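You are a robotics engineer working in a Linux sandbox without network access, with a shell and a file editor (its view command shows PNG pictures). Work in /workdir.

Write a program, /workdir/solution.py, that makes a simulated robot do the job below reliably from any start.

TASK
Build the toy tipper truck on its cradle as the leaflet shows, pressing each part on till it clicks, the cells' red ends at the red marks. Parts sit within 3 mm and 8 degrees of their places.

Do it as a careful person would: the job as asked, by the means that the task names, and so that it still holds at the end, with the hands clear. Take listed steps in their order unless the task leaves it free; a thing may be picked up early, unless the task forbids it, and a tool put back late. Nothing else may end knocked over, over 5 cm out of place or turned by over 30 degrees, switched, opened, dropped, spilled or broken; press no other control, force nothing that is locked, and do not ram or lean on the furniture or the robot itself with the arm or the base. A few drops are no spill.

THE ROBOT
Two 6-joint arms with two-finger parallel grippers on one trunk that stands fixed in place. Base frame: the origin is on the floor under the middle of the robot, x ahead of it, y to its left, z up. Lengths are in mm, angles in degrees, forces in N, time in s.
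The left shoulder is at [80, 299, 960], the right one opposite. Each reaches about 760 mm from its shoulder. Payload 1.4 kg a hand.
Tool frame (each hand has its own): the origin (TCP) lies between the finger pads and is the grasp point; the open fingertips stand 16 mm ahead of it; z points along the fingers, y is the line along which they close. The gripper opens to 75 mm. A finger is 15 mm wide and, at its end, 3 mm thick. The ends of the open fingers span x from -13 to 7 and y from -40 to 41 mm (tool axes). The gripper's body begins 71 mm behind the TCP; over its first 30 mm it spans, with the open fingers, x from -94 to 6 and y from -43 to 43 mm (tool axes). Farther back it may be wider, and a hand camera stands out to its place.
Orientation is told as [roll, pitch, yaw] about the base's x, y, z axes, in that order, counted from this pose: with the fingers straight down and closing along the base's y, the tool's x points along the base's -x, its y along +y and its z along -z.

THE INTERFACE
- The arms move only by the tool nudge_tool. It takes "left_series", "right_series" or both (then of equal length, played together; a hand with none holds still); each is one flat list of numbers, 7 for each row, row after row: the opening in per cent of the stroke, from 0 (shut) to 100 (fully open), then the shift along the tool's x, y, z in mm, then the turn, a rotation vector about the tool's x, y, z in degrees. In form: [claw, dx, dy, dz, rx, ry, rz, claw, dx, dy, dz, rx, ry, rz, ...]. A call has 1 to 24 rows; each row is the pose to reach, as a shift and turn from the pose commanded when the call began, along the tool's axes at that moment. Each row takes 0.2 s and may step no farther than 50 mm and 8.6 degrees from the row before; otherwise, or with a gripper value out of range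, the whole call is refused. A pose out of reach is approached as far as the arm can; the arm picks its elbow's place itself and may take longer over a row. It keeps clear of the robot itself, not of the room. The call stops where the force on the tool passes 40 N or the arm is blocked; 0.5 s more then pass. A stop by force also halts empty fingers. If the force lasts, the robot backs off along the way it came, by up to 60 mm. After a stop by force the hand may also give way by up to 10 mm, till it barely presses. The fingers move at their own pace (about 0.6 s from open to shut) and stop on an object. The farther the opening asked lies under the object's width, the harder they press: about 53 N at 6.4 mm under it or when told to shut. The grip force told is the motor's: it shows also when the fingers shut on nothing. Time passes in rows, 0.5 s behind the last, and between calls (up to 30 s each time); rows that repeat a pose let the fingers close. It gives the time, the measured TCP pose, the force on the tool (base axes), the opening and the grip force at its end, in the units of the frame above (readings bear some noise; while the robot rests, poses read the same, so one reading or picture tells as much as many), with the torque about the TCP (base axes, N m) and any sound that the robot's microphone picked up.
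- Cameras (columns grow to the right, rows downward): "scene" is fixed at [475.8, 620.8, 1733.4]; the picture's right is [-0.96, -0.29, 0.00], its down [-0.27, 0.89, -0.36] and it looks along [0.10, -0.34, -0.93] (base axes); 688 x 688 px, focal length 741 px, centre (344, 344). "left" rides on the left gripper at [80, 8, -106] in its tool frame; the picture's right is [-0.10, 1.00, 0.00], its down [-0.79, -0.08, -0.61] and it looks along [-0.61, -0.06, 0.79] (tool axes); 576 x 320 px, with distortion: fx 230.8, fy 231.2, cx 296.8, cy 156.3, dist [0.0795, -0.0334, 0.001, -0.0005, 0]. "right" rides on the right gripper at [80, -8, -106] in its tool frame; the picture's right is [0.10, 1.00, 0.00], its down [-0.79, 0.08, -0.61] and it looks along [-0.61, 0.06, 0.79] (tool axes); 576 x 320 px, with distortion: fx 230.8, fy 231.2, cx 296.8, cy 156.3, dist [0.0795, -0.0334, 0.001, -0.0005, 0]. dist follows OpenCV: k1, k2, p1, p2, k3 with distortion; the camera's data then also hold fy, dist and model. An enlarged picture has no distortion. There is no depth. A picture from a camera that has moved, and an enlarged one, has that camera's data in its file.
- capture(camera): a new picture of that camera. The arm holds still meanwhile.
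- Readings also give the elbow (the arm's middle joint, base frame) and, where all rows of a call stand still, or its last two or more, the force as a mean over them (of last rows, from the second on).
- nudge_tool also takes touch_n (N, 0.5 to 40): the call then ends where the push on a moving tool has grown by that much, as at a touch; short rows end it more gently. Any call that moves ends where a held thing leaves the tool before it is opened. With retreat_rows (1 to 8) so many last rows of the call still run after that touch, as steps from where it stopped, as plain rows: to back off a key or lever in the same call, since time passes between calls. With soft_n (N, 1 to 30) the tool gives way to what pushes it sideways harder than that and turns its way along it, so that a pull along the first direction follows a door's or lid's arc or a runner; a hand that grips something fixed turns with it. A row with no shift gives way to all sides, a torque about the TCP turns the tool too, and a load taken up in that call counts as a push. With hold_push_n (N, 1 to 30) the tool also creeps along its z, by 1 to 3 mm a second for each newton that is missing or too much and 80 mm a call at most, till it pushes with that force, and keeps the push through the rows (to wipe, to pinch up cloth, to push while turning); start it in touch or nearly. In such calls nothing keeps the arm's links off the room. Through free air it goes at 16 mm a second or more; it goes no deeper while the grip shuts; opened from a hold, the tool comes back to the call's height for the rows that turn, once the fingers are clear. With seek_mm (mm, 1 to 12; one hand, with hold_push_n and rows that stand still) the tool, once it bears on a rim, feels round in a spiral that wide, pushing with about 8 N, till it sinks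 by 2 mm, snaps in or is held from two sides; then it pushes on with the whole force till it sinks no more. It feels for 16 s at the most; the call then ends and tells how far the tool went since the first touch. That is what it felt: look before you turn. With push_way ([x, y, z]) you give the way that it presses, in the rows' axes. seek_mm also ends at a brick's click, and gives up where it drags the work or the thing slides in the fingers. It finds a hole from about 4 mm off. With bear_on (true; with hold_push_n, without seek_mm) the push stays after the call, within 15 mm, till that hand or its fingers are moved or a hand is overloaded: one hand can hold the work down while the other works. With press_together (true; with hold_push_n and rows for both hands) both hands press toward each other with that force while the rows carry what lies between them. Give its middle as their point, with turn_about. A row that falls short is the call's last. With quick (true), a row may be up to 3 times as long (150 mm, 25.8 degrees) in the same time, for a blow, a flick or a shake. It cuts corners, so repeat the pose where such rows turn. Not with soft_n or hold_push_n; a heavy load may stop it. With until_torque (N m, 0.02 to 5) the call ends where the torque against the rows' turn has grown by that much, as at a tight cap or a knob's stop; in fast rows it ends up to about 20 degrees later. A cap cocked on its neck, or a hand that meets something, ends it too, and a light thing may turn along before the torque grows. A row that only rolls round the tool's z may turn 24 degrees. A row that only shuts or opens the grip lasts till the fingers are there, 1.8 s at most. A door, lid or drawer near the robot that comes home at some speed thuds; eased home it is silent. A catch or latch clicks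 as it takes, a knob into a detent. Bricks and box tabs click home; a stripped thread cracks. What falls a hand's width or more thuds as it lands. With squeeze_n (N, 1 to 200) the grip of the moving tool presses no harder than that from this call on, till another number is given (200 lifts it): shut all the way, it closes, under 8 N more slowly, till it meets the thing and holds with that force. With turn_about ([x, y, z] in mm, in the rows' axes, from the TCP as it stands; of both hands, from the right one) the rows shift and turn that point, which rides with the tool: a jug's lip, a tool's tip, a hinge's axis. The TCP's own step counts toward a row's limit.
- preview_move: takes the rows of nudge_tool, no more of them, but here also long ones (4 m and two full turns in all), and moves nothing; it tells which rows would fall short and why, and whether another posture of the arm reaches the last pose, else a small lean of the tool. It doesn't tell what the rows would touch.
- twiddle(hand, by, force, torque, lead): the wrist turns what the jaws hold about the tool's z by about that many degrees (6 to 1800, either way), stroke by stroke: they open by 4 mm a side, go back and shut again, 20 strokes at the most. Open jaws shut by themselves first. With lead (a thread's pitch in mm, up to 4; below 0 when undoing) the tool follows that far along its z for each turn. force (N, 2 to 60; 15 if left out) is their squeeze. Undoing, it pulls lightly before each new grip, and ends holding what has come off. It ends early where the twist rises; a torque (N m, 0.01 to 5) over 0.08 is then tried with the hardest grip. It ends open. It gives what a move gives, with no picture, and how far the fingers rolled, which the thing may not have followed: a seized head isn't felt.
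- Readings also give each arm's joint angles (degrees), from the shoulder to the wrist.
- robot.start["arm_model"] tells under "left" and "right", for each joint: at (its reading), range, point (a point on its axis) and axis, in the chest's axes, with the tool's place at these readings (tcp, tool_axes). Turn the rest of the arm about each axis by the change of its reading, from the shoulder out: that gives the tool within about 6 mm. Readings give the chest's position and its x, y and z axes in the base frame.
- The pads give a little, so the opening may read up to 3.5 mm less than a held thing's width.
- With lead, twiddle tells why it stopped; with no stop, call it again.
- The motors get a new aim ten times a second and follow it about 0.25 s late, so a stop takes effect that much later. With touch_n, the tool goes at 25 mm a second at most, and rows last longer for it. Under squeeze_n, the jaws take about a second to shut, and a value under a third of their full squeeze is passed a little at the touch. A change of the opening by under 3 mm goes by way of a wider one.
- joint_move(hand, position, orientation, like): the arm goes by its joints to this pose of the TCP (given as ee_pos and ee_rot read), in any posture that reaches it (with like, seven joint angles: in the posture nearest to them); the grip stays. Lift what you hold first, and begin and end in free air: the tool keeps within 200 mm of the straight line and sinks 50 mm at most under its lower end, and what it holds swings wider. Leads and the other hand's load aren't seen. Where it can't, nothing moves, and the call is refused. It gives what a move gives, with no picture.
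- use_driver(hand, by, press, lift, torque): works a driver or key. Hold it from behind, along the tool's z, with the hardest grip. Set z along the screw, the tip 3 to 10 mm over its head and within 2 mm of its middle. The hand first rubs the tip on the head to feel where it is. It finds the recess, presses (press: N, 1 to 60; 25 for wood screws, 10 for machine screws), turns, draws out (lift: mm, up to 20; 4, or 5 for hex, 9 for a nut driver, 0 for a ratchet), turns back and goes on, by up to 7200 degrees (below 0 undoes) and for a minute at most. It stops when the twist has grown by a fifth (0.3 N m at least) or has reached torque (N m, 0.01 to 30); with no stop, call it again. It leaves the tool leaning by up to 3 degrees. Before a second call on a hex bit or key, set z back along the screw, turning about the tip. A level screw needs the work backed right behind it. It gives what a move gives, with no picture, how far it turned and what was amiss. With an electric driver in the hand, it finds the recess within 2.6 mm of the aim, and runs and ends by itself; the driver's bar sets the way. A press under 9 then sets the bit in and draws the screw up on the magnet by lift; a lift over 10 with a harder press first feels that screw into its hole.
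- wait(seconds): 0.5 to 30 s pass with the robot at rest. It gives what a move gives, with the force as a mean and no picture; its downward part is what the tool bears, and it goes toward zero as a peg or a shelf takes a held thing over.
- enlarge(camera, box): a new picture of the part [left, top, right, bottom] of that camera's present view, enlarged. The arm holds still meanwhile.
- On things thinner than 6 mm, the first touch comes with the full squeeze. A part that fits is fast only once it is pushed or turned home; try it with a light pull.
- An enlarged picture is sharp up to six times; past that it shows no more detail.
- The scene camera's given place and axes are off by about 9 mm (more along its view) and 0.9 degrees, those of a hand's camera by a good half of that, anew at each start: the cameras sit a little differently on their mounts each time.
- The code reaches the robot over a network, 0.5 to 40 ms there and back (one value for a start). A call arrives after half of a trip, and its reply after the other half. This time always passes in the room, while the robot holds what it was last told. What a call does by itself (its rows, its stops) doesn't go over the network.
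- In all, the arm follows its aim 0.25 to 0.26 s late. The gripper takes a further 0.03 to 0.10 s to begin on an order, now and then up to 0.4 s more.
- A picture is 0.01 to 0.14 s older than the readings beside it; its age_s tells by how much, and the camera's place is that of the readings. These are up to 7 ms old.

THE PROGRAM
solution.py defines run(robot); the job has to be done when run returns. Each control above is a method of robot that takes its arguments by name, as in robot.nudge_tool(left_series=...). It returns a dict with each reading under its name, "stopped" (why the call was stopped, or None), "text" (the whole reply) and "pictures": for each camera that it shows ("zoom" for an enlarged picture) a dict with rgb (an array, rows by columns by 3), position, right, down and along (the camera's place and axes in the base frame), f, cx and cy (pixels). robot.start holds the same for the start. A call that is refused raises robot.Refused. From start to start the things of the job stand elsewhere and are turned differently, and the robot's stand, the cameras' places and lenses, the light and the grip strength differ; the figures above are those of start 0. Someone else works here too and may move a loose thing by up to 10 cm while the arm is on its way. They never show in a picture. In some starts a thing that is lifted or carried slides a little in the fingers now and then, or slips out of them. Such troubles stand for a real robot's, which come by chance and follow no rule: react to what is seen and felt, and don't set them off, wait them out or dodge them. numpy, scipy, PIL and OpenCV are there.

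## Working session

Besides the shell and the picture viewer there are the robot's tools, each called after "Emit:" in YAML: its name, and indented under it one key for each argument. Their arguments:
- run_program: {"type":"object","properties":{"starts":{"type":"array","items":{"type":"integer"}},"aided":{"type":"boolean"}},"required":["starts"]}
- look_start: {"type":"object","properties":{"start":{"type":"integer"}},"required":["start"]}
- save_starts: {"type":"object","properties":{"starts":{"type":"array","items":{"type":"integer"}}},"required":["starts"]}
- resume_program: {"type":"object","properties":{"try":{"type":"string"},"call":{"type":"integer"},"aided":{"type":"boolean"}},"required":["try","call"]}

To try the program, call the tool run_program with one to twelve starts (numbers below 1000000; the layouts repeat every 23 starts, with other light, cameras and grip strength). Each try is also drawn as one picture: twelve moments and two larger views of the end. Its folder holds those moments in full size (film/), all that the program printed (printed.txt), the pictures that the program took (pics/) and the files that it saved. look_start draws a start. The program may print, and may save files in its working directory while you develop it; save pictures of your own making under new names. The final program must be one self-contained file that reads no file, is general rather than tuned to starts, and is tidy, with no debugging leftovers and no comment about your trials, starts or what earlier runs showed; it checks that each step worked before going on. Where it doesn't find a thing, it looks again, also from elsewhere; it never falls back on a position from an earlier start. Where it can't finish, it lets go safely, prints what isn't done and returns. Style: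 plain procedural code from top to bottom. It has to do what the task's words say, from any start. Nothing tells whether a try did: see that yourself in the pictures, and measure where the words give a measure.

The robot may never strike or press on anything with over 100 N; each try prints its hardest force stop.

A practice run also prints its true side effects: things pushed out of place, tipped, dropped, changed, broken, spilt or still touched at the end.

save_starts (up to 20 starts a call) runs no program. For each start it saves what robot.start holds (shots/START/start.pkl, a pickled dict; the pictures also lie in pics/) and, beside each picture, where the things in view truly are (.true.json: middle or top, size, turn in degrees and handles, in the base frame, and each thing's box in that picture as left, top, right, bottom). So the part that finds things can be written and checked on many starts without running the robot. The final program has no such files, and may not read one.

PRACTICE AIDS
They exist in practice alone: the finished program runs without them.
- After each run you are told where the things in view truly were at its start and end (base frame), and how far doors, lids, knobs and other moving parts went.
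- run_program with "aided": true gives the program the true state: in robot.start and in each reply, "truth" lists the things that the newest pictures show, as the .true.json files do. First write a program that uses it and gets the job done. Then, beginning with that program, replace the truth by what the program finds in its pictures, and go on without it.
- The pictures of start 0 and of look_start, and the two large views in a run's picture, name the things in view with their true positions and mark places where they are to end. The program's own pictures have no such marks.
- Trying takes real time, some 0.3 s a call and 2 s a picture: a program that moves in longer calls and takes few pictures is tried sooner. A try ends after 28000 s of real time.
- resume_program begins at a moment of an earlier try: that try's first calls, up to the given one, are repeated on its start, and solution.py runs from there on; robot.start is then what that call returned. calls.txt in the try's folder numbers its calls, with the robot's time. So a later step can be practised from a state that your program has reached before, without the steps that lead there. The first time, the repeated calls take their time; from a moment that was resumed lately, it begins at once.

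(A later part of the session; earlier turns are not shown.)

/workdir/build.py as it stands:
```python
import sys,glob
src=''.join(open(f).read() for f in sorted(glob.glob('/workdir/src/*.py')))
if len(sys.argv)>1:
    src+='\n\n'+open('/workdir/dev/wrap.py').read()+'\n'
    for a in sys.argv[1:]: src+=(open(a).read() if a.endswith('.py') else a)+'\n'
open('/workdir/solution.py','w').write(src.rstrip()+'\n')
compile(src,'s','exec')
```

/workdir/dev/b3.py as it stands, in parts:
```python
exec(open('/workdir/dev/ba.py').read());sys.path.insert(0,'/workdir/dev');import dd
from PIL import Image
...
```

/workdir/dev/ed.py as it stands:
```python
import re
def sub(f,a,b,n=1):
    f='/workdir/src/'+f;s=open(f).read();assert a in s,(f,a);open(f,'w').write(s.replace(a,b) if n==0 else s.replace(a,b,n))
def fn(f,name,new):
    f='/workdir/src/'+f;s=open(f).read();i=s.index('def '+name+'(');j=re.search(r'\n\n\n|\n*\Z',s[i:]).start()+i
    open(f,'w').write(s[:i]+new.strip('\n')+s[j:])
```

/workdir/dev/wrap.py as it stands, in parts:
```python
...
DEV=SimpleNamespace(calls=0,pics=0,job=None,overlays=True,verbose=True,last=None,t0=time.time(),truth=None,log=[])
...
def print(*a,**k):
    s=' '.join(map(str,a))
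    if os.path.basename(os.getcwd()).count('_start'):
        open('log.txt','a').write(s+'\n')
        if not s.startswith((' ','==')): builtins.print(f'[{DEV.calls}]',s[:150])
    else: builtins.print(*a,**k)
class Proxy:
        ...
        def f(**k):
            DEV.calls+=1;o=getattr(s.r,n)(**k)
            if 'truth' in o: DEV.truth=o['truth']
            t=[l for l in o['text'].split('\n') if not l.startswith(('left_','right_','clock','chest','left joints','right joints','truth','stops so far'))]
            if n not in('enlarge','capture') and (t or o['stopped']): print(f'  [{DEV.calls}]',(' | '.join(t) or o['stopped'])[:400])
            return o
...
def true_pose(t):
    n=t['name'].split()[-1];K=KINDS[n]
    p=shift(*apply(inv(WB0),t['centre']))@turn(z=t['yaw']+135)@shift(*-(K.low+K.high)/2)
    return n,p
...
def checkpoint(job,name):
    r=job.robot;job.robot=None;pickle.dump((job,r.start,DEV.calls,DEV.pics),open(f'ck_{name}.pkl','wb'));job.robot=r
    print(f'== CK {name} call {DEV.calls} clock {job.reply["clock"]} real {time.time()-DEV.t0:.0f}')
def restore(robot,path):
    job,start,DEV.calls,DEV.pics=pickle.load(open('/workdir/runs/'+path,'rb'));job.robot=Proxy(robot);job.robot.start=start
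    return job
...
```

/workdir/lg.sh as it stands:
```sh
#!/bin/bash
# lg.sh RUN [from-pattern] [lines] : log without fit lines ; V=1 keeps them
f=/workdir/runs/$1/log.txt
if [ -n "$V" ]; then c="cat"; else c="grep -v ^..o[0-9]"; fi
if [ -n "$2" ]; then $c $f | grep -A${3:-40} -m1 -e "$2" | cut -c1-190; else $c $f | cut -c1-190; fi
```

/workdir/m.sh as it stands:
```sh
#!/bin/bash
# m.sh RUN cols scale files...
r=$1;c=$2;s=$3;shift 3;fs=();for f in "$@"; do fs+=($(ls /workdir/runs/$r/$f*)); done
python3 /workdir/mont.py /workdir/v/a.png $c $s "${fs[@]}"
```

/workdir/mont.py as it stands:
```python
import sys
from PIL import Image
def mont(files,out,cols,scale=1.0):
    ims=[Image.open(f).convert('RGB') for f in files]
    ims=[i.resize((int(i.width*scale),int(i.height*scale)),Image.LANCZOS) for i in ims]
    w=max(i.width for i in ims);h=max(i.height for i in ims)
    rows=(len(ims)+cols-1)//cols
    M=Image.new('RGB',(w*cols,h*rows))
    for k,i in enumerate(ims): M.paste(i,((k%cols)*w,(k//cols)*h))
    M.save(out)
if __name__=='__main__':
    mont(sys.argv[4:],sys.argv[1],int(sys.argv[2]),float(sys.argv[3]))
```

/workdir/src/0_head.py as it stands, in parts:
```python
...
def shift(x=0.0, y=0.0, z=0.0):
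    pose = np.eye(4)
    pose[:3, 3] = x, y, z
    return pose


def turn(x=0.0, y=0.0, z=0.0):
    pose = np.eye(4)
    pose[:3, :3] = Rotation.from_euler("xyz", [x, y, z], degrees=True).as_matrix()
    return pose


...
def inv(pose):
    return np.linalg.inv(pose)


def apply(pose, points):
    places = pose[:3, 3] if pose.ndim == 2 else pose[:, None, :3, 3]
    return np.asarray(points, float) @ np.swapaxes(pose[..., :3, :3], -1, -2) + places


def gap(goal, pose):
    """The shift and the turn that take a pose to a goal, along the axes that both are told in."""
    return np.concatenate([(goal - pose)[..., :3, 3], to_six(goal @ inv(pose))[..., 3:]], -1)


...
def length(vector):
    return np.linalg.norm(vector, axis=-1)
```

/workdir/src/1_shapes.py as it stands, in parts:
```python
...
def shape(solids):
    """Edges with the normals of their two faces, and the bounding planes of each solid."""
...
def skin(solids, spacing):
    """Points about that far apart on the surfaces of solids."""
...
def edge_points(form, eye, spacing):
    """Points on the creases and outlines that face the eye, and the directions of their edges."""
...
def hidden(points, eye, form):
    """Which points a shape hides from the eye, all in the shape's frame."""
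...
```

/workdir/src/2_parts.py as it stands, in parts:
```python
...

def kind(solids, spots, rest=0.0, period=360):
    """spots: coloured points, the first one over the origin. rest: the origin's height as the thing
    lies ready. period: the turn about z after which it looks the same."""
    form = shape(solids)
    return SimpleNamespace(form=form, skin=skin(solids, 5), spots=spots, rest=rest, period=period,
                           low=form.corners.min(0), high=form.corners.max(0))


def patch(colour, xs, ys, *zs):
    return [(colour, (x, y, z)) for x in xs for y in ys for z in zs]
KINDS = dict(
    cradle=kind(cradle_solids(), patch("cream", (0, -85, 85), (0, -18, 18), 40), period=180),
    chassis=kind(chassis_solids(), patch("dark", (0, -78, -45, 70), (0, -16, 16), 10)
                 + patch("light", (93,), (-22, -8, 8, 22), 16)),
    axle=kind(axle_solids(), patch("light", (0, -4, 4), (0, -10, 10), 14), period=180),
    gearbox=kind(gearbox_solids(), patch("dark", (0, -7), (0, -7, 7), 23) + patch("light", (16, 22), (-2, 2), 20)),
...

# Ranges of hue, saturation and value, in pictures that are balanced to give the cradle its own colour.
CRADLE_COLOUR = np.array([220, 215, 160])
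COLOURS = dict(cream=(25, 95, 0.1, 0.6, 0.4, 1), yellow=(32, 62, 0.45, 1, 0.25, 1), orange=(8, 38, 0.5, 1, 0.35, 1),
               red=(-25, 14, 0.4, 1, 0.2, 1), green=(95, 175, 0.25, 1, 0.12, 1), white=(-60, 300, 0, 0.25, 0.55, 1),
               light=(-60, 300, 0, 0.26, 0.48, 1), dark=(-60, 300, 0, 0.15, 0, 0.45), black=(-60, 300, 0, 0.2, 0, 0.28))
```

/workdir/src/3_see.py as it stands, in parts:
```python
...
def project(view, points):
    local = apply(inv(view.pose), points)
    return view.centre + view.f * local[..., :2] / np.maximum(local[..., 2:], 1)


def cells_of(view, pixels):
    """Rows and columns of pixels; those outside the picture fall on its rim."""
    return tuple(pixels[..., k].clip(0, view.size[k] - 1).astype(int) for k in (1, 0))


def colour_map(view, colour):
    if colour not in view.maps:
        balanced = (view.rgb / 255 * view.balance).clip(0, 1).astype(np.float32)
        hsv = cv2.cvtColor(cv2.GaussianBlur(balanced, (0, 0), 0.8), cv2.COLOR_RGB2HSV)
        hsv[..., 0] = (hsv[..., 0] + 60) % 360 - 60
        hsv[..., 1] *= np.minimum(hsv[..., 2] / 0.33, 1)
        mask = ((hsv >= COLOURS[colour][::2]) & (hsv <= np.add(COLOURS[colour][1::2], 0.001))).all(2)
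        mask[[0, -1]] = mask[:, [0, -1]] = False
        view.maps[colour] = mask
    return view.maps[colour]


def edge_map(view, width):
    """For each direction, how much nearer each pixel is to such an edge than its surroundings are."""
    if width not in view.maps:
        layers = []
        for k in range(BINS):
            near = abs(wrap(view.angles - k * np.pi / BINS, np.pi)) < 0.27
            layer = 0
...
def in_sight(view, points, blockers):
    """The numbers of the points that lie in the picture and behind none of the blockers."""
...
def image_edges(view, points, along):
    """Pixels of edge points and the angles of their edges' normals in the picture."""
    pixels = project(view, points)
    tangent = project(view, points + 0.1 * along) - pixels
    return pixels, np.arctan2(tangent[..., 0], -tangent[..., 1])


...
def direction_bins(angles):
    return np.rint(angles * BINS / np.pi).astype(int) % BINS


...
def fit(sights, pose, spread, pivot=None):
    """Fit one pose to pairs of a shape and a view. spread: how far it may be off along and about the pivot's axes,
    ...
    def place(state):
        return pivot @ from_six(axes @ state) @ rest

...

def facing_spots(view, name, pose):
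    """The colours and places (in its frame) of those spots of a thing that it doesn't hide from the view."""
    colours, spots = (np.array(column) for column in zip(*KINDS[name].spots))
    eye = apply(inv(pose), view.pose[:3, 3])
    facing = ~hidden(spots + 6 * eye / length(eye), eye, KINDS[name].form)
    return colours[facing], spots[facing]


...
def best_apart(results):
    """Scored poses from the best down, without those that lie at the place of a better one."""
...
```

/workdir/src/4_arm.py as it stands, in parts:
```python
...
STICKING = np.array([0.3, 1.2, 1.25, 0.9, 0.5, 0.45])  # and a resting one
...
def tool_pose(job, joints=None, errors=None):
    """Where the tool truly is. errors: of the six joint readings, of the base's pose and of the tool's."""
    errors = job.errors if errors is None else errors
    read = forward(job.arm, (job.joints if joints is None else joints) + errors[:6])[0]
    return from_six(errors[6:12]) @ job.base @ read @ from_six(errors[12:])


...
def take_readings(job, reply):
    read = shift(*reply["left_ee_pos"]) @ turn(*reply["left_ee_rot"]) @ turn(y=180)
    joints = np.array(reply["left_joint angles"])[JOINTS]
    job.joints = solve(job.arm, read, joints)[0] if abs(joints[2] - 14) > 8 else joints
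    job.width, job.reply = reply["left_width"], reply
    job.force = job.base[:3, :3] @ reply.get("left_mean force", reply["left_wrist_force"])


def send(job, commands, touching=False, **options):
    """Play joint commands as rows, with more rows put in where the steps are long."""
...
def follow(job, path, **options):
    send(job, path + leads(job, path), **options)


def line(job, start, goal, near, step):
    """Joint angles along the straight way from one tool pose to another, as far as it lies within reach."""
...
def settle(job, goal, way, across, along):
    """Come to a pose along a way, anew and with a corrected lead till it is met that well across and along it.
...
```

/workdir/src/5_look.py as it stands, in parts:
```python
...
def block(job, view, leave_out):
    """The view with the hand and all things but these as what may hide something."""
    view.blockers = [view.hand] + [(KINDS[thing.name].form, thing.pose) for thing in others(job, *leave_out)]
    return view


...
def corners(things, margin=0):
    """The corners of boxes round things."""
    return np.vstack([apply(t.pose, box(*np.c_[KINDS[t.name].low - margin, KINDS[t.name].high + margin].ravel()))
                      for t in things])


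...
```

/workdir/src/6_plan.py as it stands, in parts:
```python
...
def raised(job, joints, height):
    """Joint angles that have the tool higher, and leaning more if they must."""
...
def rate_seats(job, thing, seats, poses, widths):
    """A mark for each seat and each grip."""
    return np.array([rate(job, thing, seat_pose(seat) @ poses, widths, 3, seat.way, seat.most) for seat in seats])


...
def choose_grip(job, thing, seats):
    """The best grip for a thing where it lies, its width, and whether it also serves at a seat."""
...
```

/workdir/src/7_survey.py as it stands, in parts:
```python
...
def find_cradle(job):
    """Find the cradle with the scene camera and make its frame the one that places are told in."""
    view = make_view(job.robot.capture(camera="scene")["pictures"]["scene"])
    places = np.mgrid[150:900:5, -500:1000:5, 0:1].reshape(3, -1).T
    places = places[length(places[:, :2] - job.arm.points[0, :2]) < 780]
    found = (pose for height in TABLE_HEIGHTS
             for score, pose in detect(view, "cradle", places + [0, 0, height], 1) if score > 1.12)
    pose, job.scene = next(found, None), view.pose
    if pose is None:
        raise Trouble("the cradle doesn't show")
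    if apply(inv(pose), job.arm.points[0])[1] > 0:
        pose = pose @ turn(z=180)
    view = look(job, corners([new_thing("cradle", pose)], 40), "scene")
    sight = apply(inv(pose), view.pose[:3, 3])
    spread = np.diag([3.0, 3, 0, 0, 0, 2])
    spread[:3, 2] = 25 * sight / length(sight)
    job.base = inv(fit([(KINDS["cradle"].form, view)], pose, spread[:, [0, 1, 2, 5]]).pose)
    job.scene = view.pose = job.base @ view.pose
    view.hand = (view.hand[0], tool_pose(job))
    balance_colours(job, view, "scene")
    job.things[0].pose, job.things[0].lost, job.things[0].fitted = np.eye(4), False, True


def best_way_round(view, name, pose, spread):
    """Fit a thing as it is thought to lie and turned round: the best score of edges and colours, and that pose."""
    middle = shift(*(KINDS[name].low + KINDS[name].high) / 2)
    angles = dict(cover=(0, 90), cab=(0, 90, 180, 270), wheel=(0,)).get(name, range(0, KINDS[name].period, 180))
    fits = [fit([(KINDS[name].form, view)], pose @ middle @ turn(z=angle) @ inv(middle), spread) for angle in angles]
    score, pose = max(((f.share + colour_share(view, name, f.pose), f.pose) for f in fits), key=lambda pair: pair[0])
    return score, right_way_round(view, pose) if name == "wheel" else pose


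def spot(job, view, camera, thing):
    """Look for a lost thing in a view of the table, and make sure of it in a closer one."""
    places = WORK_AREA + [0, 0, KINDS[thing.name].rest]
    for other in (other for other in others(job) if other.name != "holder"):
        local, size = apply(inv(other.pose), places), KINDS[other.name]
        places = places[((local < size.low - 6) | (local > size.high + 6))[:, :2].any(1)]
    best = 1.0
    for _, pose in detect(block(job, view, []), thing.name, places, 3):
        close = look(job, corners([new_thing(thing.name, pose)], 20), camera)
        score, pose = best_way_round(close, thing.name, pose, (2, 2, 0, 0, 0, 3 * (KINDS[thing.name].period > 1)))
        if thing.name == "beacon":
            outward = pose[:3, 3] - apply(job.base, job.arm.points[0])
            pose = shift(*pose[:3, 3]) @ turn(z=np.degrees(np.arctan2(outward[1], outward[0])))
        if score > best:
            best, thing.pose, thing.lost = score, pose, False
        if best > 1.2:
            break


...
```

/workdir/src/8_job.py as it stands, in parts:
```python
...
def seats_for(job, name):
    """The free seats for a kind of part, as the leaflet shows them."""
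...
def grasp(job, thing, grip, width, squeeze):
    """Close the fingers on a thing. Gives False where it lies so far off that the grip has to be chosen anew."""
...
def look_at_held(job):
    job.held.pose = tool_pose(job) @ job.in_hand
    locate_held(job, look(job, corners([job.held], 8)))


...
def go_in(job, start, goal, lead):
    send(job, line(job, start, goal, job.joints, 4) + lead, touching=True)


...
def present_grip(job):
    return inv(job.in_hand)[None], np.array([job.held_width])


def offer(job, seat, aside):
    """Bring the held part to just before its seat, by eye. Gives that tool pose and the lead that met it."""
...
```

```bash
cd /workdir && grep -B12 -A6 "held thing left" runs/016_start1/printed.txt | cut -c1-170; echo ------; grep -B10 -A4 "held thing left" runs/026_start0/printed.txt | cut -c1-170; ./m.sh 031_start1 2 0.8 o195 o199; ls runs/031_start1/pics | tail -5; ls runs/031_start1/film
```

```text
  F 3 [ 0.5  0.3  2.1  0.2 -0.   0.2] [-0.6  0.8  4.3] 28.6
  F 6 [-0.7  0.5  2.9  0.3 -0.   0.3] [ 0.1 -1.1  5.3] 28.6
  F 10 [-0.2  0.9  4.1  0.4  0.1  0.3] [-0.8  1.  10. ] 28.6
  F 14 [-1.9  1.2  5.5  0.6  0.2  0.4] [-0.8  0.9 13.6] 28.6
  F 19 [-2.9  1.7  6.9  0.9  0.3  0.6] [ 0.3  0.7 19.9] 28.6
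  unload [ 1.3  0.7 -0.7  0.4 -0.7 -0.2] [-0.6 -1.1  2.6]
  SEAT axle [  58.8    1.3    3.2    2.3   -0.4 -179.5]
  TRUE axle [58.5  0.6 44. ] -179.0 tilt 0
== CK axle call 90 clock 121.9 real 229
choose gearbox 1.6 pick 2.5 seat 8.0 N [-1.   0.  12.5] z [  -0.    0. -100.]
  pick miss 2 [-0.2 -1.6 -0.4 -0.3 -0.2  0.3] [-12.9  42.6  93.7  41.3  90.3 114.3]
  width 25.1 45.2 [-1.4  0.9  2.8  0.   0.2  0.1]
  [100] stopped in row 8 (left hand): the held thing left the tool; the commanded pose is now the measured one
  ins miss 3 [-0.3  0.7 -0.1  0.1 -0.1  0.2] [-1.1 60.6 57.8 59.6 90.9 54. ]
  at [-0.8  0.4  0.4  0.2  0.   0.3] [-1.  -0.1  1.1]
  F 3 [-3.7  4.7 12.   1.4  0.6  0.3] [-2.1  1.1 -0.6] 0.8
  unload [  2.4  -7.1 -12.1  -1.4  -0.4  -0.2] [-2.   1.7 -0.8]
== CK staged call 109 clock 150.6 real 268
choose gearbox 4.1 pick 8.0 seat 4.3 N [-1.   0.  12.5] z [-57.   0. -82.]
------
  o251 locate share 0.69 n 71 d [-3.4  2.7  1.2  0.   0.2  0. ] 0.8s
beacon: the hand can't reach there
 choose_grip[613] beacon at [-309.   -63.9    1.2] h 146: N [0.  0.  8.5] az -24 tilt 59 final False 
  o252 locate share 0.88 n 73 d [ 1.2  0.7  0.   0.1  0.3 -0. ] 0.7s
  o253 locate share 0.69 n 70 d [-0.1  1.3 -0.6  0.   0.1  0. ] 0.8s
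  o254 locate share 0.56 n 86 d [ 0.8  0.1 -0.4  0.3 -0.1 -0.1] 0.5s
  o255 locate share 0.77 n 85 d [ 1.8 -1.7 -0.2  3.2  2.2 -4.2] 0.7s
 pick[625] True width 14.9 in hand [ 3.6 -0.5 -0.4  1.2 -5.   1.2] 23s
  o256 locate share 0.61 n 82 d [ 0.  -0.1 -0.4 -0.   0.1 -0. ] 0.6s
  o257 locate share 0.73 n 82 d [ 0.5 -0.2 -0.6 -0.9  1.7 -1. ] 1.0s
  [631] heard: thud | stopped in row 3 (left hand): the held thing left the tool; the commanded pose is now the measured one
beacon: the beacon left the fingers
  [632] heard: thud
  refound beacon [ 462.3 -448.4 -747.9    0.     0.   -84. ]
beacon: the hand can't get at the beacon
534_zoom.png
535_zoom.json
535_zoom.png
601_scene.json
601_scene.png
00_0s.png
01_43s.png
02_96s.png
03_136s.png
04_187s.png
05_258s.png
06_399s.png
07_536s.png
08_663s.png
09_724s.png
10_870s.png
11_981s.png
```

View /workdir/v/a.png

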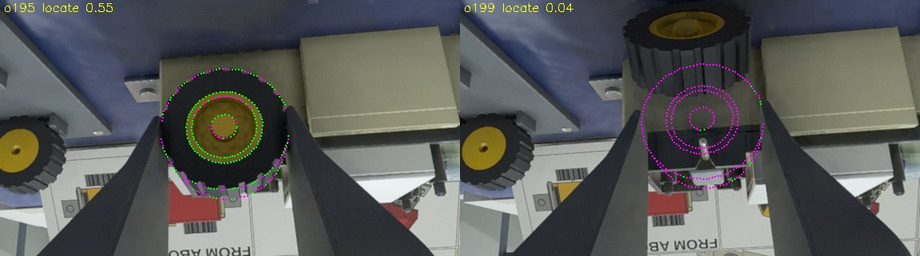

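```bash
cd /workdir && cat > dev/w1.py <<'EOF'
def truth_miss(job,seat):
    T=[true_pose(t) for t in DEV.truth if t['name'].split()[-1] in KINDS]
    c=[p for n,p in T if n=='chassis'];w=[p for n,p in T if n==job.held.name]
    if not c or not w: return 'no truth'
    s=c[0]@shift(*seat.place);w=min(w,key=lambda p:length((p-s)[:3,3]))
    return (inv(s)@w)[:3,3]
def est_miss(job,seat): return (inv(seat.on.pose@shift(*seat.place))@tool_pose(job)@job.in_hand)[:3,3]
def peek(job):
    DEV.calls+=1;DEV.truth=job.robot.r.enlarge(camera='left',box=[100,20,500,242])['truth']
def run(robot):
    job=restore(robot,'031_start5/ck_wheel3.pkl');take_readings(job,robot.start)
    thing=[t for t in job.things if t.name=='wheel' and not t.fitted][0];seats=seats_for(job,'wheel')
    for _ in range(3):
        grip,width,final=choose_grip(job,thing,seats)
        if grasp(job,thing,grip,width,50): break
    follow(job,[raised(job,job.joints,25)]);look_at_held(job)
    seat=seats[rate_seats(job,thing,seats,*present_grip(job))[:,0].argmax()]
    start,lead=offer(job,seat,np.array([0,6.,0]))
    checkpoint(job,'hover')
    print('  offer est',est_miss(job,seat),'true',truth_miss(job,seat))
    goal=shift(y=-7)@start
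    for k in range(6):
        lead=settle(job,start,seat.way,.8,3.5);peek(job)
        print('  A start est',est_miss(job,seat),'true',truth_miss(job,seat))
        go_in(job,start,goal,lead);peek(job)
        print('  A in    est',est_miss(job,seat),'true',truth_miss(job,seat))
    path = line(job, shift(*-seat.way * 12) @ goal, goal, job.joints, 7)
    motion = path[-1] - path[0];print('  motion',motion,'lead',lead)
    sense = np.where(abs(motion) > 0.1, np.sign(motion), 1)
    run_up = path[0] - sense * (2.4 * STICKING - abs(motion)).clip(0)
    for k in range(6):
        lead=settle(job,start,seat.way,.8,3.5)
        e=est_miss(job,seat)
        send(job, np.vstack([path[0], run_up, run_up, path[0], path]) + lead);peek(job)
        print('  B start',e,'in est',est_miss(job,seat),'true',truth_miss(job,seat))
    for k in range(5):
        send(job, np.vstack([path[0], run_up, run_up, path[0], path]) + lead);peek(job)
        print('  C in est',est_miss(job,seat),'true',truth_miss(job,seat))
EOF
python3 build.py dev/x3.py dev/w1.py
```

```text
(no output)
```

Emit:
resume_program:
  try: "031_start5"
  call: 410
  aided: true

```text
start 5: the program crashed; ended at 755 s after 21 calls; force stops 0; side effects: tk wheel3 is still touched; picture: runs/032_start5/film.png
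truly, at the start (base frame, mm): truck chassis middle [529.0, 231.0, 765.0], turned -129.0 degrees; drive gearbox middle [513.0, 370.0, 759.0], turned -44.0 degrees; front axle middle [428.0, 276.0, 755.0], turned -33.0 degrees; truck wheel middle [439.0, 73.0, 776.0], turned -135.0 degrees; truck wheel middle [382.0, 17.0, 776.0], turned -135.0 degrees; truck wheel middle [482.0, 30.0, 776.0], turned -135.0 degrees; truck wheel middle [425.0, -26.0, 776.0], turned -135.0 degrees; pen cell middle [365.0, 169.0, 761.0], turned -135.0 degrees; pen cell middle [393.0, 142.0, 761.0], turned -135.0 degrees; battery cover middle [630.0, 397.0, 758.0], turned -138.0 degrees; truck cab middle [675.0, 333.0, 776.0], turned -147.0 degrees; roof beacon middle [748.0, 430.0, 756.0], turned -171.0 degrees; tipper bed middle [760.0, 298.0, 769.0], turned -134.0 degrees
truly, at the end (base frame, mm): truck chassis middle [574.0, 151.0, 809.0], turned -136.0 degrees; drive gearbox middle [612.0, 188.0, 804.0], turned -136.0 degrees; front axle middle [533.0, 111.0, 804.0], turned 44.0 degrees; truck wheel middle [415.0, 103.0, 762.0], turned -158.0 degrees; truck wheel middle [503.0, 179.0, 756.0], turned -140.0 degrees; truck wheel middle [586.0, 110.0, 770.0], turned -135.0 degrees; truck wheel middle [690.0, 177.0, 801.0], turned -135.0 degrees; pen cell middle [561.0, 153.0, 810.0], turned -137.0 degrees; pen cell middle [576.0, 138.0, 809.0], turned 45.0 degrees; battery cover middle [569.0, 146.0, 811.0], turned -136.0 degrees; truck cab middle [675.0, 333.0, 776.0], turned -147.0 degrees; roof beacon middle [748.0, 430.0, 756.0], turned -171.0 degrees; tipper bed middle [760.0, 298.0, 769.0], turned -134.0 degrees; truck leaflet middle [729.0, 49.0, 881.0], turned -135.0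 degrees; toy motor middle [788.0, -67.0, 758.0], turned -151.0 degrees; toy motor middle [800.0, -88.0, 758.0], turned 178.0 degrees
Traceback (most recent call last):
  File "solution.py", line 1605, in run
    start,lead=offer(job,seat,np.array([0,6.,0]))
               ~~~~~^^^^^^^^^^^^^^^^^^^^^^^^^^^^^
  File "solution.py", line 1549, in g
    n=DEV.calls;t=time.time();r=f(job,*a,**k);s=after(job,r,DEV.calls-n,*a)
                                ~^^^^^^^^^^^^
  File "solution.py", line 1287, in offer
    locate_truck(job, look(job, corners(truck(job))))
    ~~~~~~~~~~~~^^^^^^^^^^^^^^^^^^^^^^^^^^^^^^^^^^^^^
  File "solution.py", line 815, in locate_truck
    raise Trouble("the truck doesn't show as it should")
<run_path>.Trouble: the truck doesn't show as it should
```

```bash
cd /workdir; ls runs | tail -2; ./lg.sh $(ls runs | tail -1)
```

```text
031_start9
032_start5
 choose_grip[410] wheel at [269.   19.2  27.5] h 1: N [-0. -4. -5.] az 90 tilt 16 final False 
 grasp[415] False width 60.7  9s
 choose_grip[415] wheel at [269.   16.1  28.9] h 180: N [ 0.  -5.5 -5. ] az -90 tilt 40 final True 
 grasp[424] True width 42.3 in hand [-0.1  0.   0.1  0.   0.  -0. ] q [ 41.5  37.1 110.2 -10.1  87.3  -4.6] 19s
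```

View /workdir/runs/032_start5/film.png

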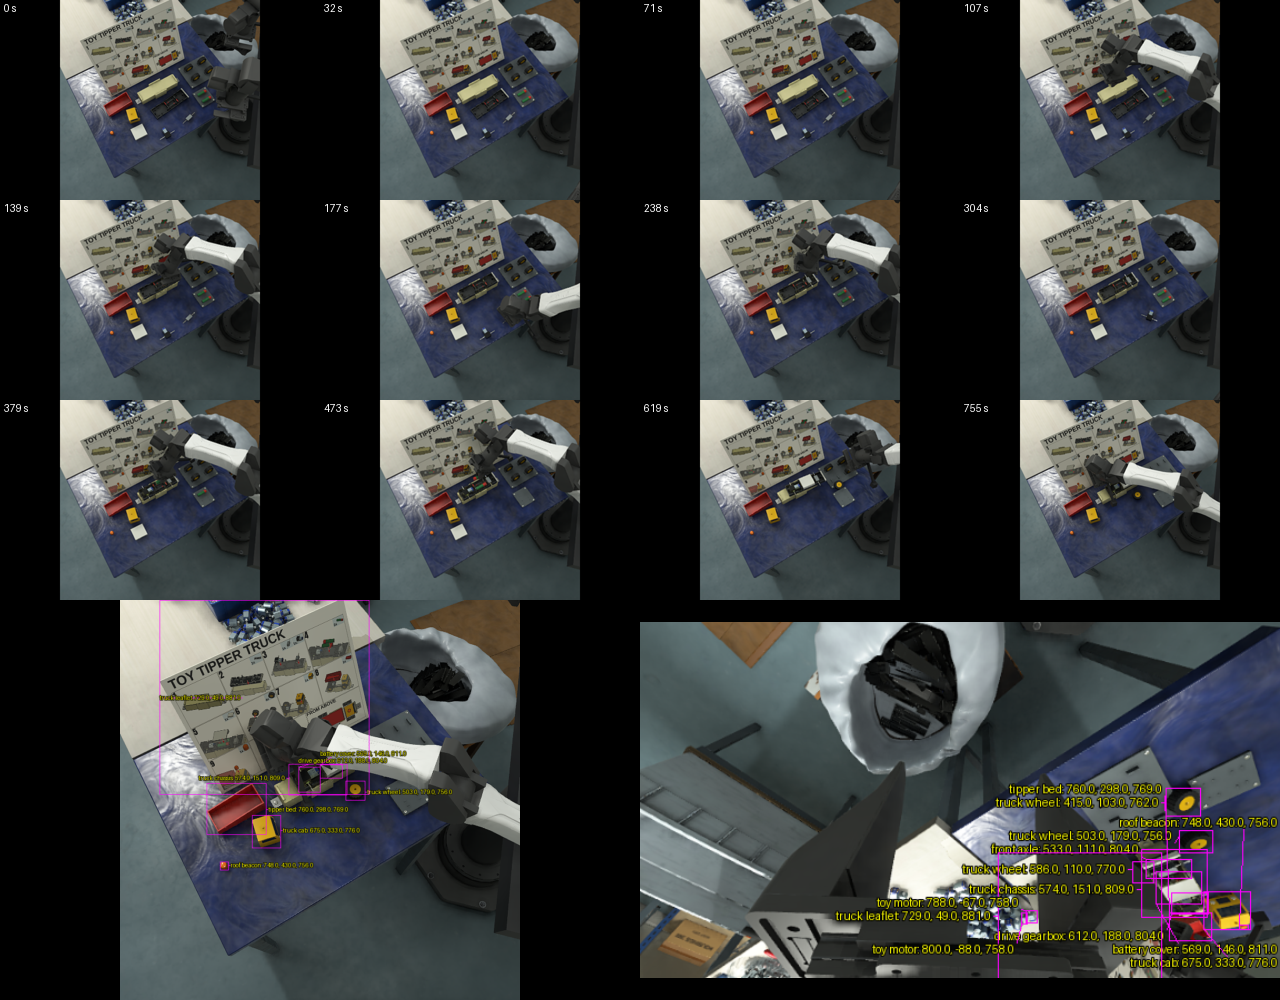

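```bash
cd /workdir && sed -n '406,412p' runs/031_start5/calls.txt; echo; wc -l runs/032_start5/calls.txt; sed -n '406,414p' runs/032_start5/calls.txt; diff <(head -410 runs/031_start5/calls.txt) <(head -410 runs/032_start5/calls.txt) | head -20
```

```text
406 716.8 s nudge_tool
407 717.8 s nudge_tool
408 719.1 s nudge_tool
409 720.4 s nudge_tool
410 720.4 s capture
411 724.1 s nudge_tool
412 726.6 s nudge_tool

431 runs/032_start5/calls.txt
406 716.1 s nudge_tool
407 717.1 s nudge_tool
408 718.0 s nudge_tool
409 719.4 s nudge_tool
410 719.4 s capture
411 723.5 s nudge_tool
412 725.9 s nudge_tool
413 727.0 s nudge_tool
414 727.8 s joint_move
6c6
< 6 10.1 s enlarge
---
> 6 10.0 s enlarge
14,18c14,18
< 14 49.0 s enlarge
< 15 54.2 s enlarge
< 16 56.1 s enlarge
< 17 61.6 s enlarge
< 18 63.4 s enlarge
---
> 14 48.9 s enlarge
> 15 54.1 s enlarge
> 16 56.0 s enlarge
> 17 61.5 s enlarge
> 18 63.3 s enlarge
20,27c20,27
< 20 70.8 s enlarge
< 21 72.6 s enlarge
< 22 74.6 s enlarge
```

```bash
cd /workdir && cp -r src /tmp/src_031 && cat > /tmp/e1.py <<'EOF'
import sys;sys.path.insert(0,'/workdir/dev')
from ed import *
# ---- parts
fn('2_parts.py','kind','''
def kind(solids, spots, rest=0.0, period=360):
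    """spots: coloured points, the first one over the origin. rest: the origin's height as the thing
    lies ready. period: the turn about z after which it looks the same."""
    form = shape(solids)
    low, high = form.corners.min(0), form.corners.max(0)
    return SimpleNamespace(form=form, skin=skin(solids, 5), spots=spots, rest=rest, period=period,
                           low=low, high=high, middle=(low + high) / 2)
''')
sub('2_parts.py','''
# Ranges of hue''','''
# How things may come to lie when they fall, as turns about x and y, and the axes that the round ones have.
UPRIGHT = (0, 0)
LIES = dict(axle=[(0, 90)], gearbox=[(0, -90), (0, 180)], cover=[(0, 90), (90, 0), (0, 180)],
            wheel=[(90, 0), (-90, 0)], cab=[(0, -90), (0, 99), (90, 0), (-90, 0), (0, 180)],
            bed=[(0, 90), (90, 0), (-90, 0), (0, 171)], beacon=[(0, 90), (0, 180)])
AXES = dict(cell=0, wheel=1, beacon=2)

# Where they can be held however they lie: the axis that the fingers close along, the width and the place.
HANDLES = dict(chassis=[(1, 54, (0, 0, 8))], axle=[(1, 30, (0, 0, 7))], cell=[(1, 14, (0, 0, 0))],
               gearbox=[(1, 26, (-1, 0, 8)), (1, 26, (-1, 0, 15))], wheel=[(0, 44, (0, 0, 0)), (1, 16, (0, 0, 12))],
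               cover=[(1, 54, (0, 0, 11)), (0, 58, (0, 0, 17))], cab=[(1, 52, (-2, 0, 28)), (0, 47, (0, 0, 18))],
               bed=[(1, 58, (20, 0, 20)), (0, 3, (59.5, 0, 36))], beacon=[(1, 16, (0, 0, 7))])

# Ranges of hue''')
open('/workdir/src/2_parts.py','a').write('''

def lying(name, lie):
    """The pose of a thing that lies in this way on the table, with its middle over the origin."""
    pose = turn(*lie) @ shift(*-KINDS[name].middle)
    return shift(z=-apply(pose, KINDS[name].form.corners)[:, 2].min()) @ pose


def lie_of(thing):
    return max([UPRIGHT] + LIES.get(thing.name, []), key=lambda lie: turn(*lie)[2, :3] @ thing.pose[2, :3])


def better_lies(name, lie):
    """The ways to lie that are nearer to upright than this one, the nearest first."""
    return [other for other in [UPRIGHT] + LIES.get(name, []) if turn(*other)[2, 2] > turn(*lie)[2, 2] + 0.5]


def fallen(name):
    """A kind with spots that tell it however it lies: each may show any of its colours."""
    result = SimpleNamespace(**vars(KINDS[name]))
    if name != "cell":
        colours = " ".join(sorted({colour for colour, _ in result.spots}))
        some = np.random.default_rng(0).permutation(result.skin)[:40]
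        result.spots = [(colours, result.middle + 0.8 * (spot - result.middle)) for spot in [result.middle, *some]]
    return result


def freedom(name, shifts, turns):
    """A spread along and about a thing's own axes; a round one's spin can't be seen."""
    return [shifts] * 3 + [turns * (axis != AXES.get(name)) for axis in range(3)]


''')
# ---- see
fn('3_see.py','colour_map','''
def colour_map(view, colour):
    """Which pixels show a colour, or any of several."""
    if colour not in view.maps:
        balanced = (view.rgb / 255 * view.balance).clip(0, 1).astype(np.float32)
        hsv = cv2.cvtColor(cv2.GaussianBlur(balanced, (0, 0), 0.8), cv2.COLOR_RGB2HSV)
        hsv[..., 0] = (hsv[..., 0] + 60) % 360 - 60
        hsv[..., 1] *= np.minimum(hsv[..., 2] / 0.33, 1)
        mask = np.any([((hsv >= COLOURS[one][::2]) & (hsv <= np.add(COLOURS[one][1::2], 0.001))).all(2)
                       for one in colour.split()], 0)
        mask[[0, -1]] = mask[:, [0, -1]] = False
        view.maps[colour] = mask
    return view.maps[colour]


def shows(view, colour, points):
    return colour_map(view, colour)[cells_of(view, project(view, points))]
''')
fn('3_see.py','facing_spots','''
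def facing_spots(view, sort, pose):
    """The colours and places (in its frame) of those spots of a thing that it doesn't hide from the view."""
    colours, spots = (np.array(column) for column in zip(*sort.spots))
    eye = apply(inv(pose), view.pose[:3, 3])
    facing = ~hidden(spots + 6 * eye / length(eye), eye, sort.form)
    return colours[facing], spots[facing]
''')
fn('3_see.py','colour_share','''
def colour_share(view, sort, pose):
    """How many of a thing's coloured spots show, less how much of its main colour lies all round it."""
    colours, spots = facing_spots(view, sort, pose)
    spots = apply(pose, spots)
    shown = [shows(view, colours[k], spots[k]) for k in in_sight(view, spots, view.blockers)]
    outline = cv2.convexHull(project(view, apply(pose, sort.form.corners)).astype(np.float32))[:, 0]
    outward = outline - outline.mean(0)
    around = outline + outward / length(outward)[:, None] * 5 * view.f / length((pose - view.pose)[:3, 3])
    main_colour = colour_map(view, sort.spots[0][0])
    return np.sum(shown) / max(len(shown), 1) - 0.5 * main_colour[cells_of(view, around)].mean()
''')
fn('3_see.py','detect','''
def detect(view, sort, candidates, count):
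    """The likeliest poses of a sort of thing by colours and edges. candidates: turns, each with places to try."""
    scores, poses = [], []
    for turned, places in (candidate for candidate in candidates if len(candidate[1])):
        spots = zip(*facing_spots(view, sort, shift(*places.mean(0)) @ turned))
        shown = np.mean([shows(view, colour, places + apply(turned, spot)) for colour, spot in spots], 0)
        places, shown = places[shown > 0.62], shown[shown > 0.62]
        if not len(places):
            continue
        eye = apply(inv(shift(*places.mean(0)) @ turned), view.pose[:3, 3])
        points, along = edge_points(sort.form, eye, 1.5 / length(eye))
        some = np.random.default_rng(0).permutation(len(points))[:250]
        some = some[~hidden(points[some], eye, sort.form)][:90]
        pixels, angles = image_edges(view, places[:, None] + apply(turned, points[some]), along[some] @ turned[:3, :3].T)
        near = edge_map(view, max(2, round(1.8 * view.f / length(eye))))
        score = near[(direction_bins(angles), *cells_of(view, pixels))].mean(1) + 0.7 * shown
        scores += list(np.sort(score)[-60:])
        poses += [shift(*place) @ turned for place in places[np.argsort(score)[-60:]]]
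    poses, chosen = np.reshape(poses, (-1, 4, 4))[np.argsort(scores)[::-1]], []
    while len(poses) and len(chosen) < count:
        chosen.append(poses[0])
        apart = length(apply(poses - poses[0], [sort.middle])[:, 0])
        poses = poses[(apart > 14) | (length(gap(poses, poses[0])[:, 3:]) > 50)]
    return chosen


def detect_upright(view, name, places, count):
    """The likeliest poses of a kind of thing that stands upright near any of these places, with their scores."""
    sort = KINDS[name]
    places = places[shows(view, sort.spots[0][0], places + sort.spots[0][1])]
    poses = detect(view, sort, [(turn(z=angle), places) for angle in np.arange(0, sort.period, 7.5)], 5 + 2 * count)
    fits = [fit([(sort.form, view)], pose, (3, 3, 0, 0, 0, 5 * (sort.period > 1))) for pose in poses]
    return best_apart([(f.share + colour_share(view, sort, f.pose), f.pose) for f in fits])[:count]
''')
sub('7_survey.py','detect(view, "cradle"','detect_upright(view, "cradle"')
sub('7_survey.py','detect(block(job, view, []), thing.name','detect_upright(block(job, view, []), thing.name')
sub('7_survey.py','colour_share(view, name, f.pose)','colour_share(view, KINDS[name], f.pose)')
sub('7_survey.py','shift(*(KINDS[name].low + KINDS[name].high) / 2)','shift(*KINDS[name].middle)')
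EOF
python3 /tmp/e1.py && cat dev/d2.py dev/dd.py
```

```text
import os;os.environ['OMP_NUM_THREADS']='1'
import sys,pickle,json,time,glob
exec(''.join(open(f'/workdir/src/{n}.py').read() for n in('0_head','1_shapes','2_parts','3_see')))
np.set_printoptions(suppress=True,precision=1,linewidth=250)
WB=shift(601,175.8,748)@turn(z=-135)
for s in eval(sys.argv[1]):
    D=pickle.load(open(f'/workdir/runs/029_start{s}/data.pkl','rb'));T=D['truth']
    t=time.time();v=make_view(D['scene'])
    g=np.mgrid[150:900:5,-400:900:5,750:751].reshape(3,-1).T*1.;g=g[length(g[:,:2]-[60,300])<800]
    c=detect(v,'cradle',g,2);W=c[0][1]
    if abs(wrap(heading(W)+135))>90:W=W@turn(z=180)
    v=make_view(D['all']);ray=(v.pose-W)[:3,3];ray=W[:3,:3].T@ray/length(ray)
    sp=np.zeros((6,4));sp[0,0]=sp[1,1]=3;sp[5,2]=2;sp[:3,3]=25*ray
    r=fit([(KINDS['cradle'].form,v)],W,sp);W=r.pose
    o=f"{s} cr {c[0][0]:.2f}/{c[1][0] if len(c)>1 else 0:.2f} {r.share:.2f} {gap(W,WB)[[0,1,2,5]]} {time.time()-t:.0f}s"
    v.pose=inv(W)@v.pose;v.blockers=[(KINDS['cradle'].form,np.eye(4))];g=np.mgrid[-400:380:4,-260:90:4,0:1].reshape(3,-1).T*1.;v.balance=CRADLE_COLOUR/np.median(v.rgb[cells_of(v,project(v,[p for _,p in KINDS['cradle'].spots]))],0)
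    for n in ('cell','bed','cab','cover','beacon','axle','chassis','wheel','gearbox'):
        k=dict(wheel=4,cell=2).get(n,1);r=detect(v,n,g+[0,0,KINDS[n].rest],k+1);tr=[x for x in T if x['name'].endswith(n)]
        o+=f' |{n[:3]} '
        for sc,pose in r[:k]:
            K=KINDS[n];v.blockers.append((K.form,pose));l=apply(inv(pose),g)[:,:2];g=g[((l<K.low[:2]-6)|(l>K.high[:2]+6)).any(1)]
            cen=apply(pose,(KINDS[n].low+KINDS[n].high)/2)
            e=min([(length((apply(inv(WB),x['centre'])-cen)[:2]),abs(wrap(x['yaw']+135-heading(pose),KINDS[n].period if n!='wheel' else 180))) for x in tr],default=(-1,0))
            o+=f"{sc:.2f}"+(f"!{e[0]:.0f},{e[1]:.0f}" if e[0]>5 or e[1]>5 or e[0]<0 else '')+' '
        o+=f"/{r[k][0]:.2f}" if len(r)>k else ''
    print(o,f'{time.time()-t:.0f}s',flush=True)
import pickle,numpy as np,cv2
def load(s,run='005'):
    T,P=pickle.load(open(f'/workdir/runs/{run}_start{s}/data.pkl','rb'))
    return {t['name'].split()[-1]:t for t in T},dict(P)
def save(name,ims,cols,scale=1,gamma=1):
    ims=[cv2.resize(np.ascontiguousarray(i),None,fx=scale,fy=scale,interpolation=cv2.INTER_CUBIC if scale>1 else cv2.INTER_AREA) if scale!=1 else i for i in ims]
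    h=max(i.shape[0] for i in ims);w=max(i.shape[1] for i in ims);rows=-(-len(ims)//cols)
    M=np.zeros((h*rows,w*cols,3),np.uint8)
    for k,i in enumerate(ims): M[k//cols*h:k//cols*h+i.shape[0],k%cols*w:k%cols*w+i.shape[1]]=i
    if gamma!=1: M=(255*(M/255.)**gamma).astype(np.uint8)
    cv2.imwrite('/workdir/v/'+name+'.png',M[...,::-1])
def Rz(a):
    a=np.radians(a);return np.array([[np.cos(a),-np.sin(a),0],[np.sin(a),np.cos(a),0],[0,0,1]])
def ortho(pic,cam,org,ax,ay,xr,yr,k,grid=10,gamma=1):
    R,t=cam
    xs=np.arange(xr[0],xr[1],1/k);ys=np.arange(yr[1],yr[0],-1/k)
    X,Y=np.meshgrid(xs,ys);P=np.array(org)+X[...,None]*ax+Y[...,None]*ay
    v=(P-t)@R
    im=cv2.remap(pic['rgb'],(v[...,0]/v[...,2]*pic['f']+pic['cx']-.5).astype('f4'),(v[...,1]/v[...,2]*pic['f']+pic['cy']-.5).astype('f4'),cv2.INTER_CUBIC)
    im=(255*(im/255.)**gamma).astype(np.uint8);o=im.copy()
    for x in range(int(np.ceil(xr[0]/grid))*grid,int(xr[1]),grid):
        i=int(round((x-xr[0])*k));cv2.line(o,(i,0),(i,im.shape[0]),(0,255,0),1);cv2.putText(im,str(x),(i-10,12),0,0.4,(255,255,0),1)
    for y in range(int(np.ceil(yr[0]/grid))*grid,int(yr[1]),grid):
        i=int(round((yr[1]-y)*k));cv2.line(o,(0,i),(im.shape[1],i),(0,255,0),1);cv2.putText(im,str(y),(0,i+4),0,0.4,(255,255,0),1)
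    return cv2.addWeighted(im,0.8,o,0.2,0)
def overlay(view,items,gamma=0.7,scale=1,gap=3):
    import geo
    im=(255*(view['rgb']/255.)**gamma).astype(np.uint8)
    im=cv2.resize(im,None,fx=scale,fy=scale,interpolation=cv2.INTER_CUBIC)
    for form,pose in items:
        p,a,_=geo.visible_edges(form,pose,view,gap)
        if not len(p): continue
        px,n=geo.image_edges(view,pose,p,a);m,ap=geo.nearest_edges(view,px,n)
        for q,ok in zip(px*scale,(abs(m)<1)&(ap<2.5)):
            x,y=int(q[0]),int(q[1]);im[y:y+1+(scale>1.2),x:x+1+(scale>1.2)]=(0,255,0) if ok else (255,0,255)
    return im
```

```bash
cd /workdir && sed -i 's/detect(v,/detect_upright(v,/g' dev/d2.py && (python3 dev/d2.py "range(0,6)" > /tmp/d2a.txt 2>&1 & python3 dev/d2.py "range(6,12)" > /tmp/d2b.txt 2>&1; wait); cat /tmp/d2a.txt /tmp/d2b.txt | sed 's/\[[^]]*\]//'
```

```text
0 cr 1.46/0.84 0.47  6s |cel 1.71 1.70  |bed 1.48  |cab 1.46 /1.20 |cov 1.69 /1.06 |bea 1.29  |axl 1.56 /1.00 |cha 1.44 /0.78 |whe 1.49 1.47 1.46 1.44 /0.97 |gea 1.43 /1.02 38s
1 cr 1.34/0.79 0.43  6s |cel 1.64 1.59  |bed 1.52 /0.99 |cab 1.45 /1.08 |cov 1.71 /1.00 |bea 1.21  |axl 1.48 /0.99 |cha 1.41 /0.79 |whe 1.42 1.42 1.35 1.31 /1.10 |gea 1.44 /0.99 39s
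2 cr 1.45/1.03 0.48  8s |cel 1.74 1.65  |bed 1.49 /1.19 |cab 1.27 /1.01 |cov 1.69 /0.97 |bea 1.28  |axl 1.55 /1.05 |cha 1.43 /0.73 |whe 1.49 1.47 1.46 1.45 /0.86 |gea 1.40 /0.94 39s
3 cr 1.46/0.96 0.48  6s |cel 1.56 1.55  |bed 1.48 /1.06 |cab 1.47 /0.92 |cov 1.67 /1.10 |bea 1.10  |axl 1.54 /1.08 |cha 1.43 /0.83 |whe 1.53 1.39 1.39 1.37 /1.22 |gea 1.45 /1.14 42s
4 cr 1.37/0.80 0.49  6s |cel 1.70 1.68  |bed 1.54 /1.01 |cab 1.20 /0.91 |cov 1.74 /1.01 |bea 1.26  |axl 1.52 /1.03 |cha 1.44 /0.82 |whe 1.48 1.45 1.34 1.27 /0.97 |gea 1.47 /0.99 36s
5 cr 1.41/0.92 0.47  6s |cel 1.55 1.50  |bed 1.51 /1.20 |cab 1.48 /1.20 |cov 1.69 /1.06 |bea 1.13  |axl 1.51 /1.01 |cha 1.41 /0.78 |whe 1.46 1.41 1.37 1.34 /1.16 |gea 1.41 /1.10 34s
6 cr 1.45/0.90 0.43  6s |cel 1.64 1.58  |bed 1.62 /1.15 |cab 1.57 /0.96 |cov 1.67 /1.27 |bea 1.42  |axl 1.58 /1.17 |cha 1.42 /0.87 |whe 1.47 1.43 1.42 1.41 /0.98 |gea 1.50 /1.02 38s
7 cr 1.47/0.99 0.55  5s |cel 1.70 1.68  |bed 1.63 /0.81 |cab 1.26 /0.35 |cov 1.78 /1.06 |bea 1.26  |axl 1.52 /0.96 |cha 1.42 /0.87 |whe 1.55 1.52 1.43 1.42 /0.91 |gea 1.44 /1.03 38s
8 cr 1.34/0.94 0.54  8s |cel 1.59 1.52  |bed 1.51 /0.85 |cab 1.35!7,179 /1.20 |cov 1.77 /1.40 |bea 1.28  |axl 1.55 /1.13 |cha 1.41 /0.84 |whe 1.57 1.52 1.43 1.34 /0.97 |gea 1.41 /1.16 39s
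9 cr 1.37/0.94 0.49  7s |cel 1.67 1.66  |bed 1.56 /1.26 |cab 1.27 /1.07 |cov 1.58!3,90 /1.43 |bea 1.15  |axl 1.52 /0.99 |cha 1.44 /1.01 |whe 1.59 1.54 1.45 1.44 /0.94 |gea 1.40 /1.06 39s
10 cr 1.35/0.96 0.42  7s |cel 1.39!5,12 1.35!6,4 /0.95 |bed 1.43 /1.10 |cab 1.63 /1.07 |cov 1.58 /1.17 |bea 1.54 /0.93 |axl 1.62 /1.17 |cha 1.43 /0.93 |whe 1.44 1.42 1.41 1.37 /1.08 |gea 1.48 /1.03 40s
11 cr 1.44/0.85 0.48  6s |cel 1.69 1.62  |bed 1.52 /1.03 |cab 1.40 /1.02 |cov 1.61 /1.02 |bea 1.33  |axl 1.56 /1.13 |cha 1.44 /0.74 |whe 1.46 1.38 1.35 1.35 /0.93 |gea 1.45 /0.94 35s
```

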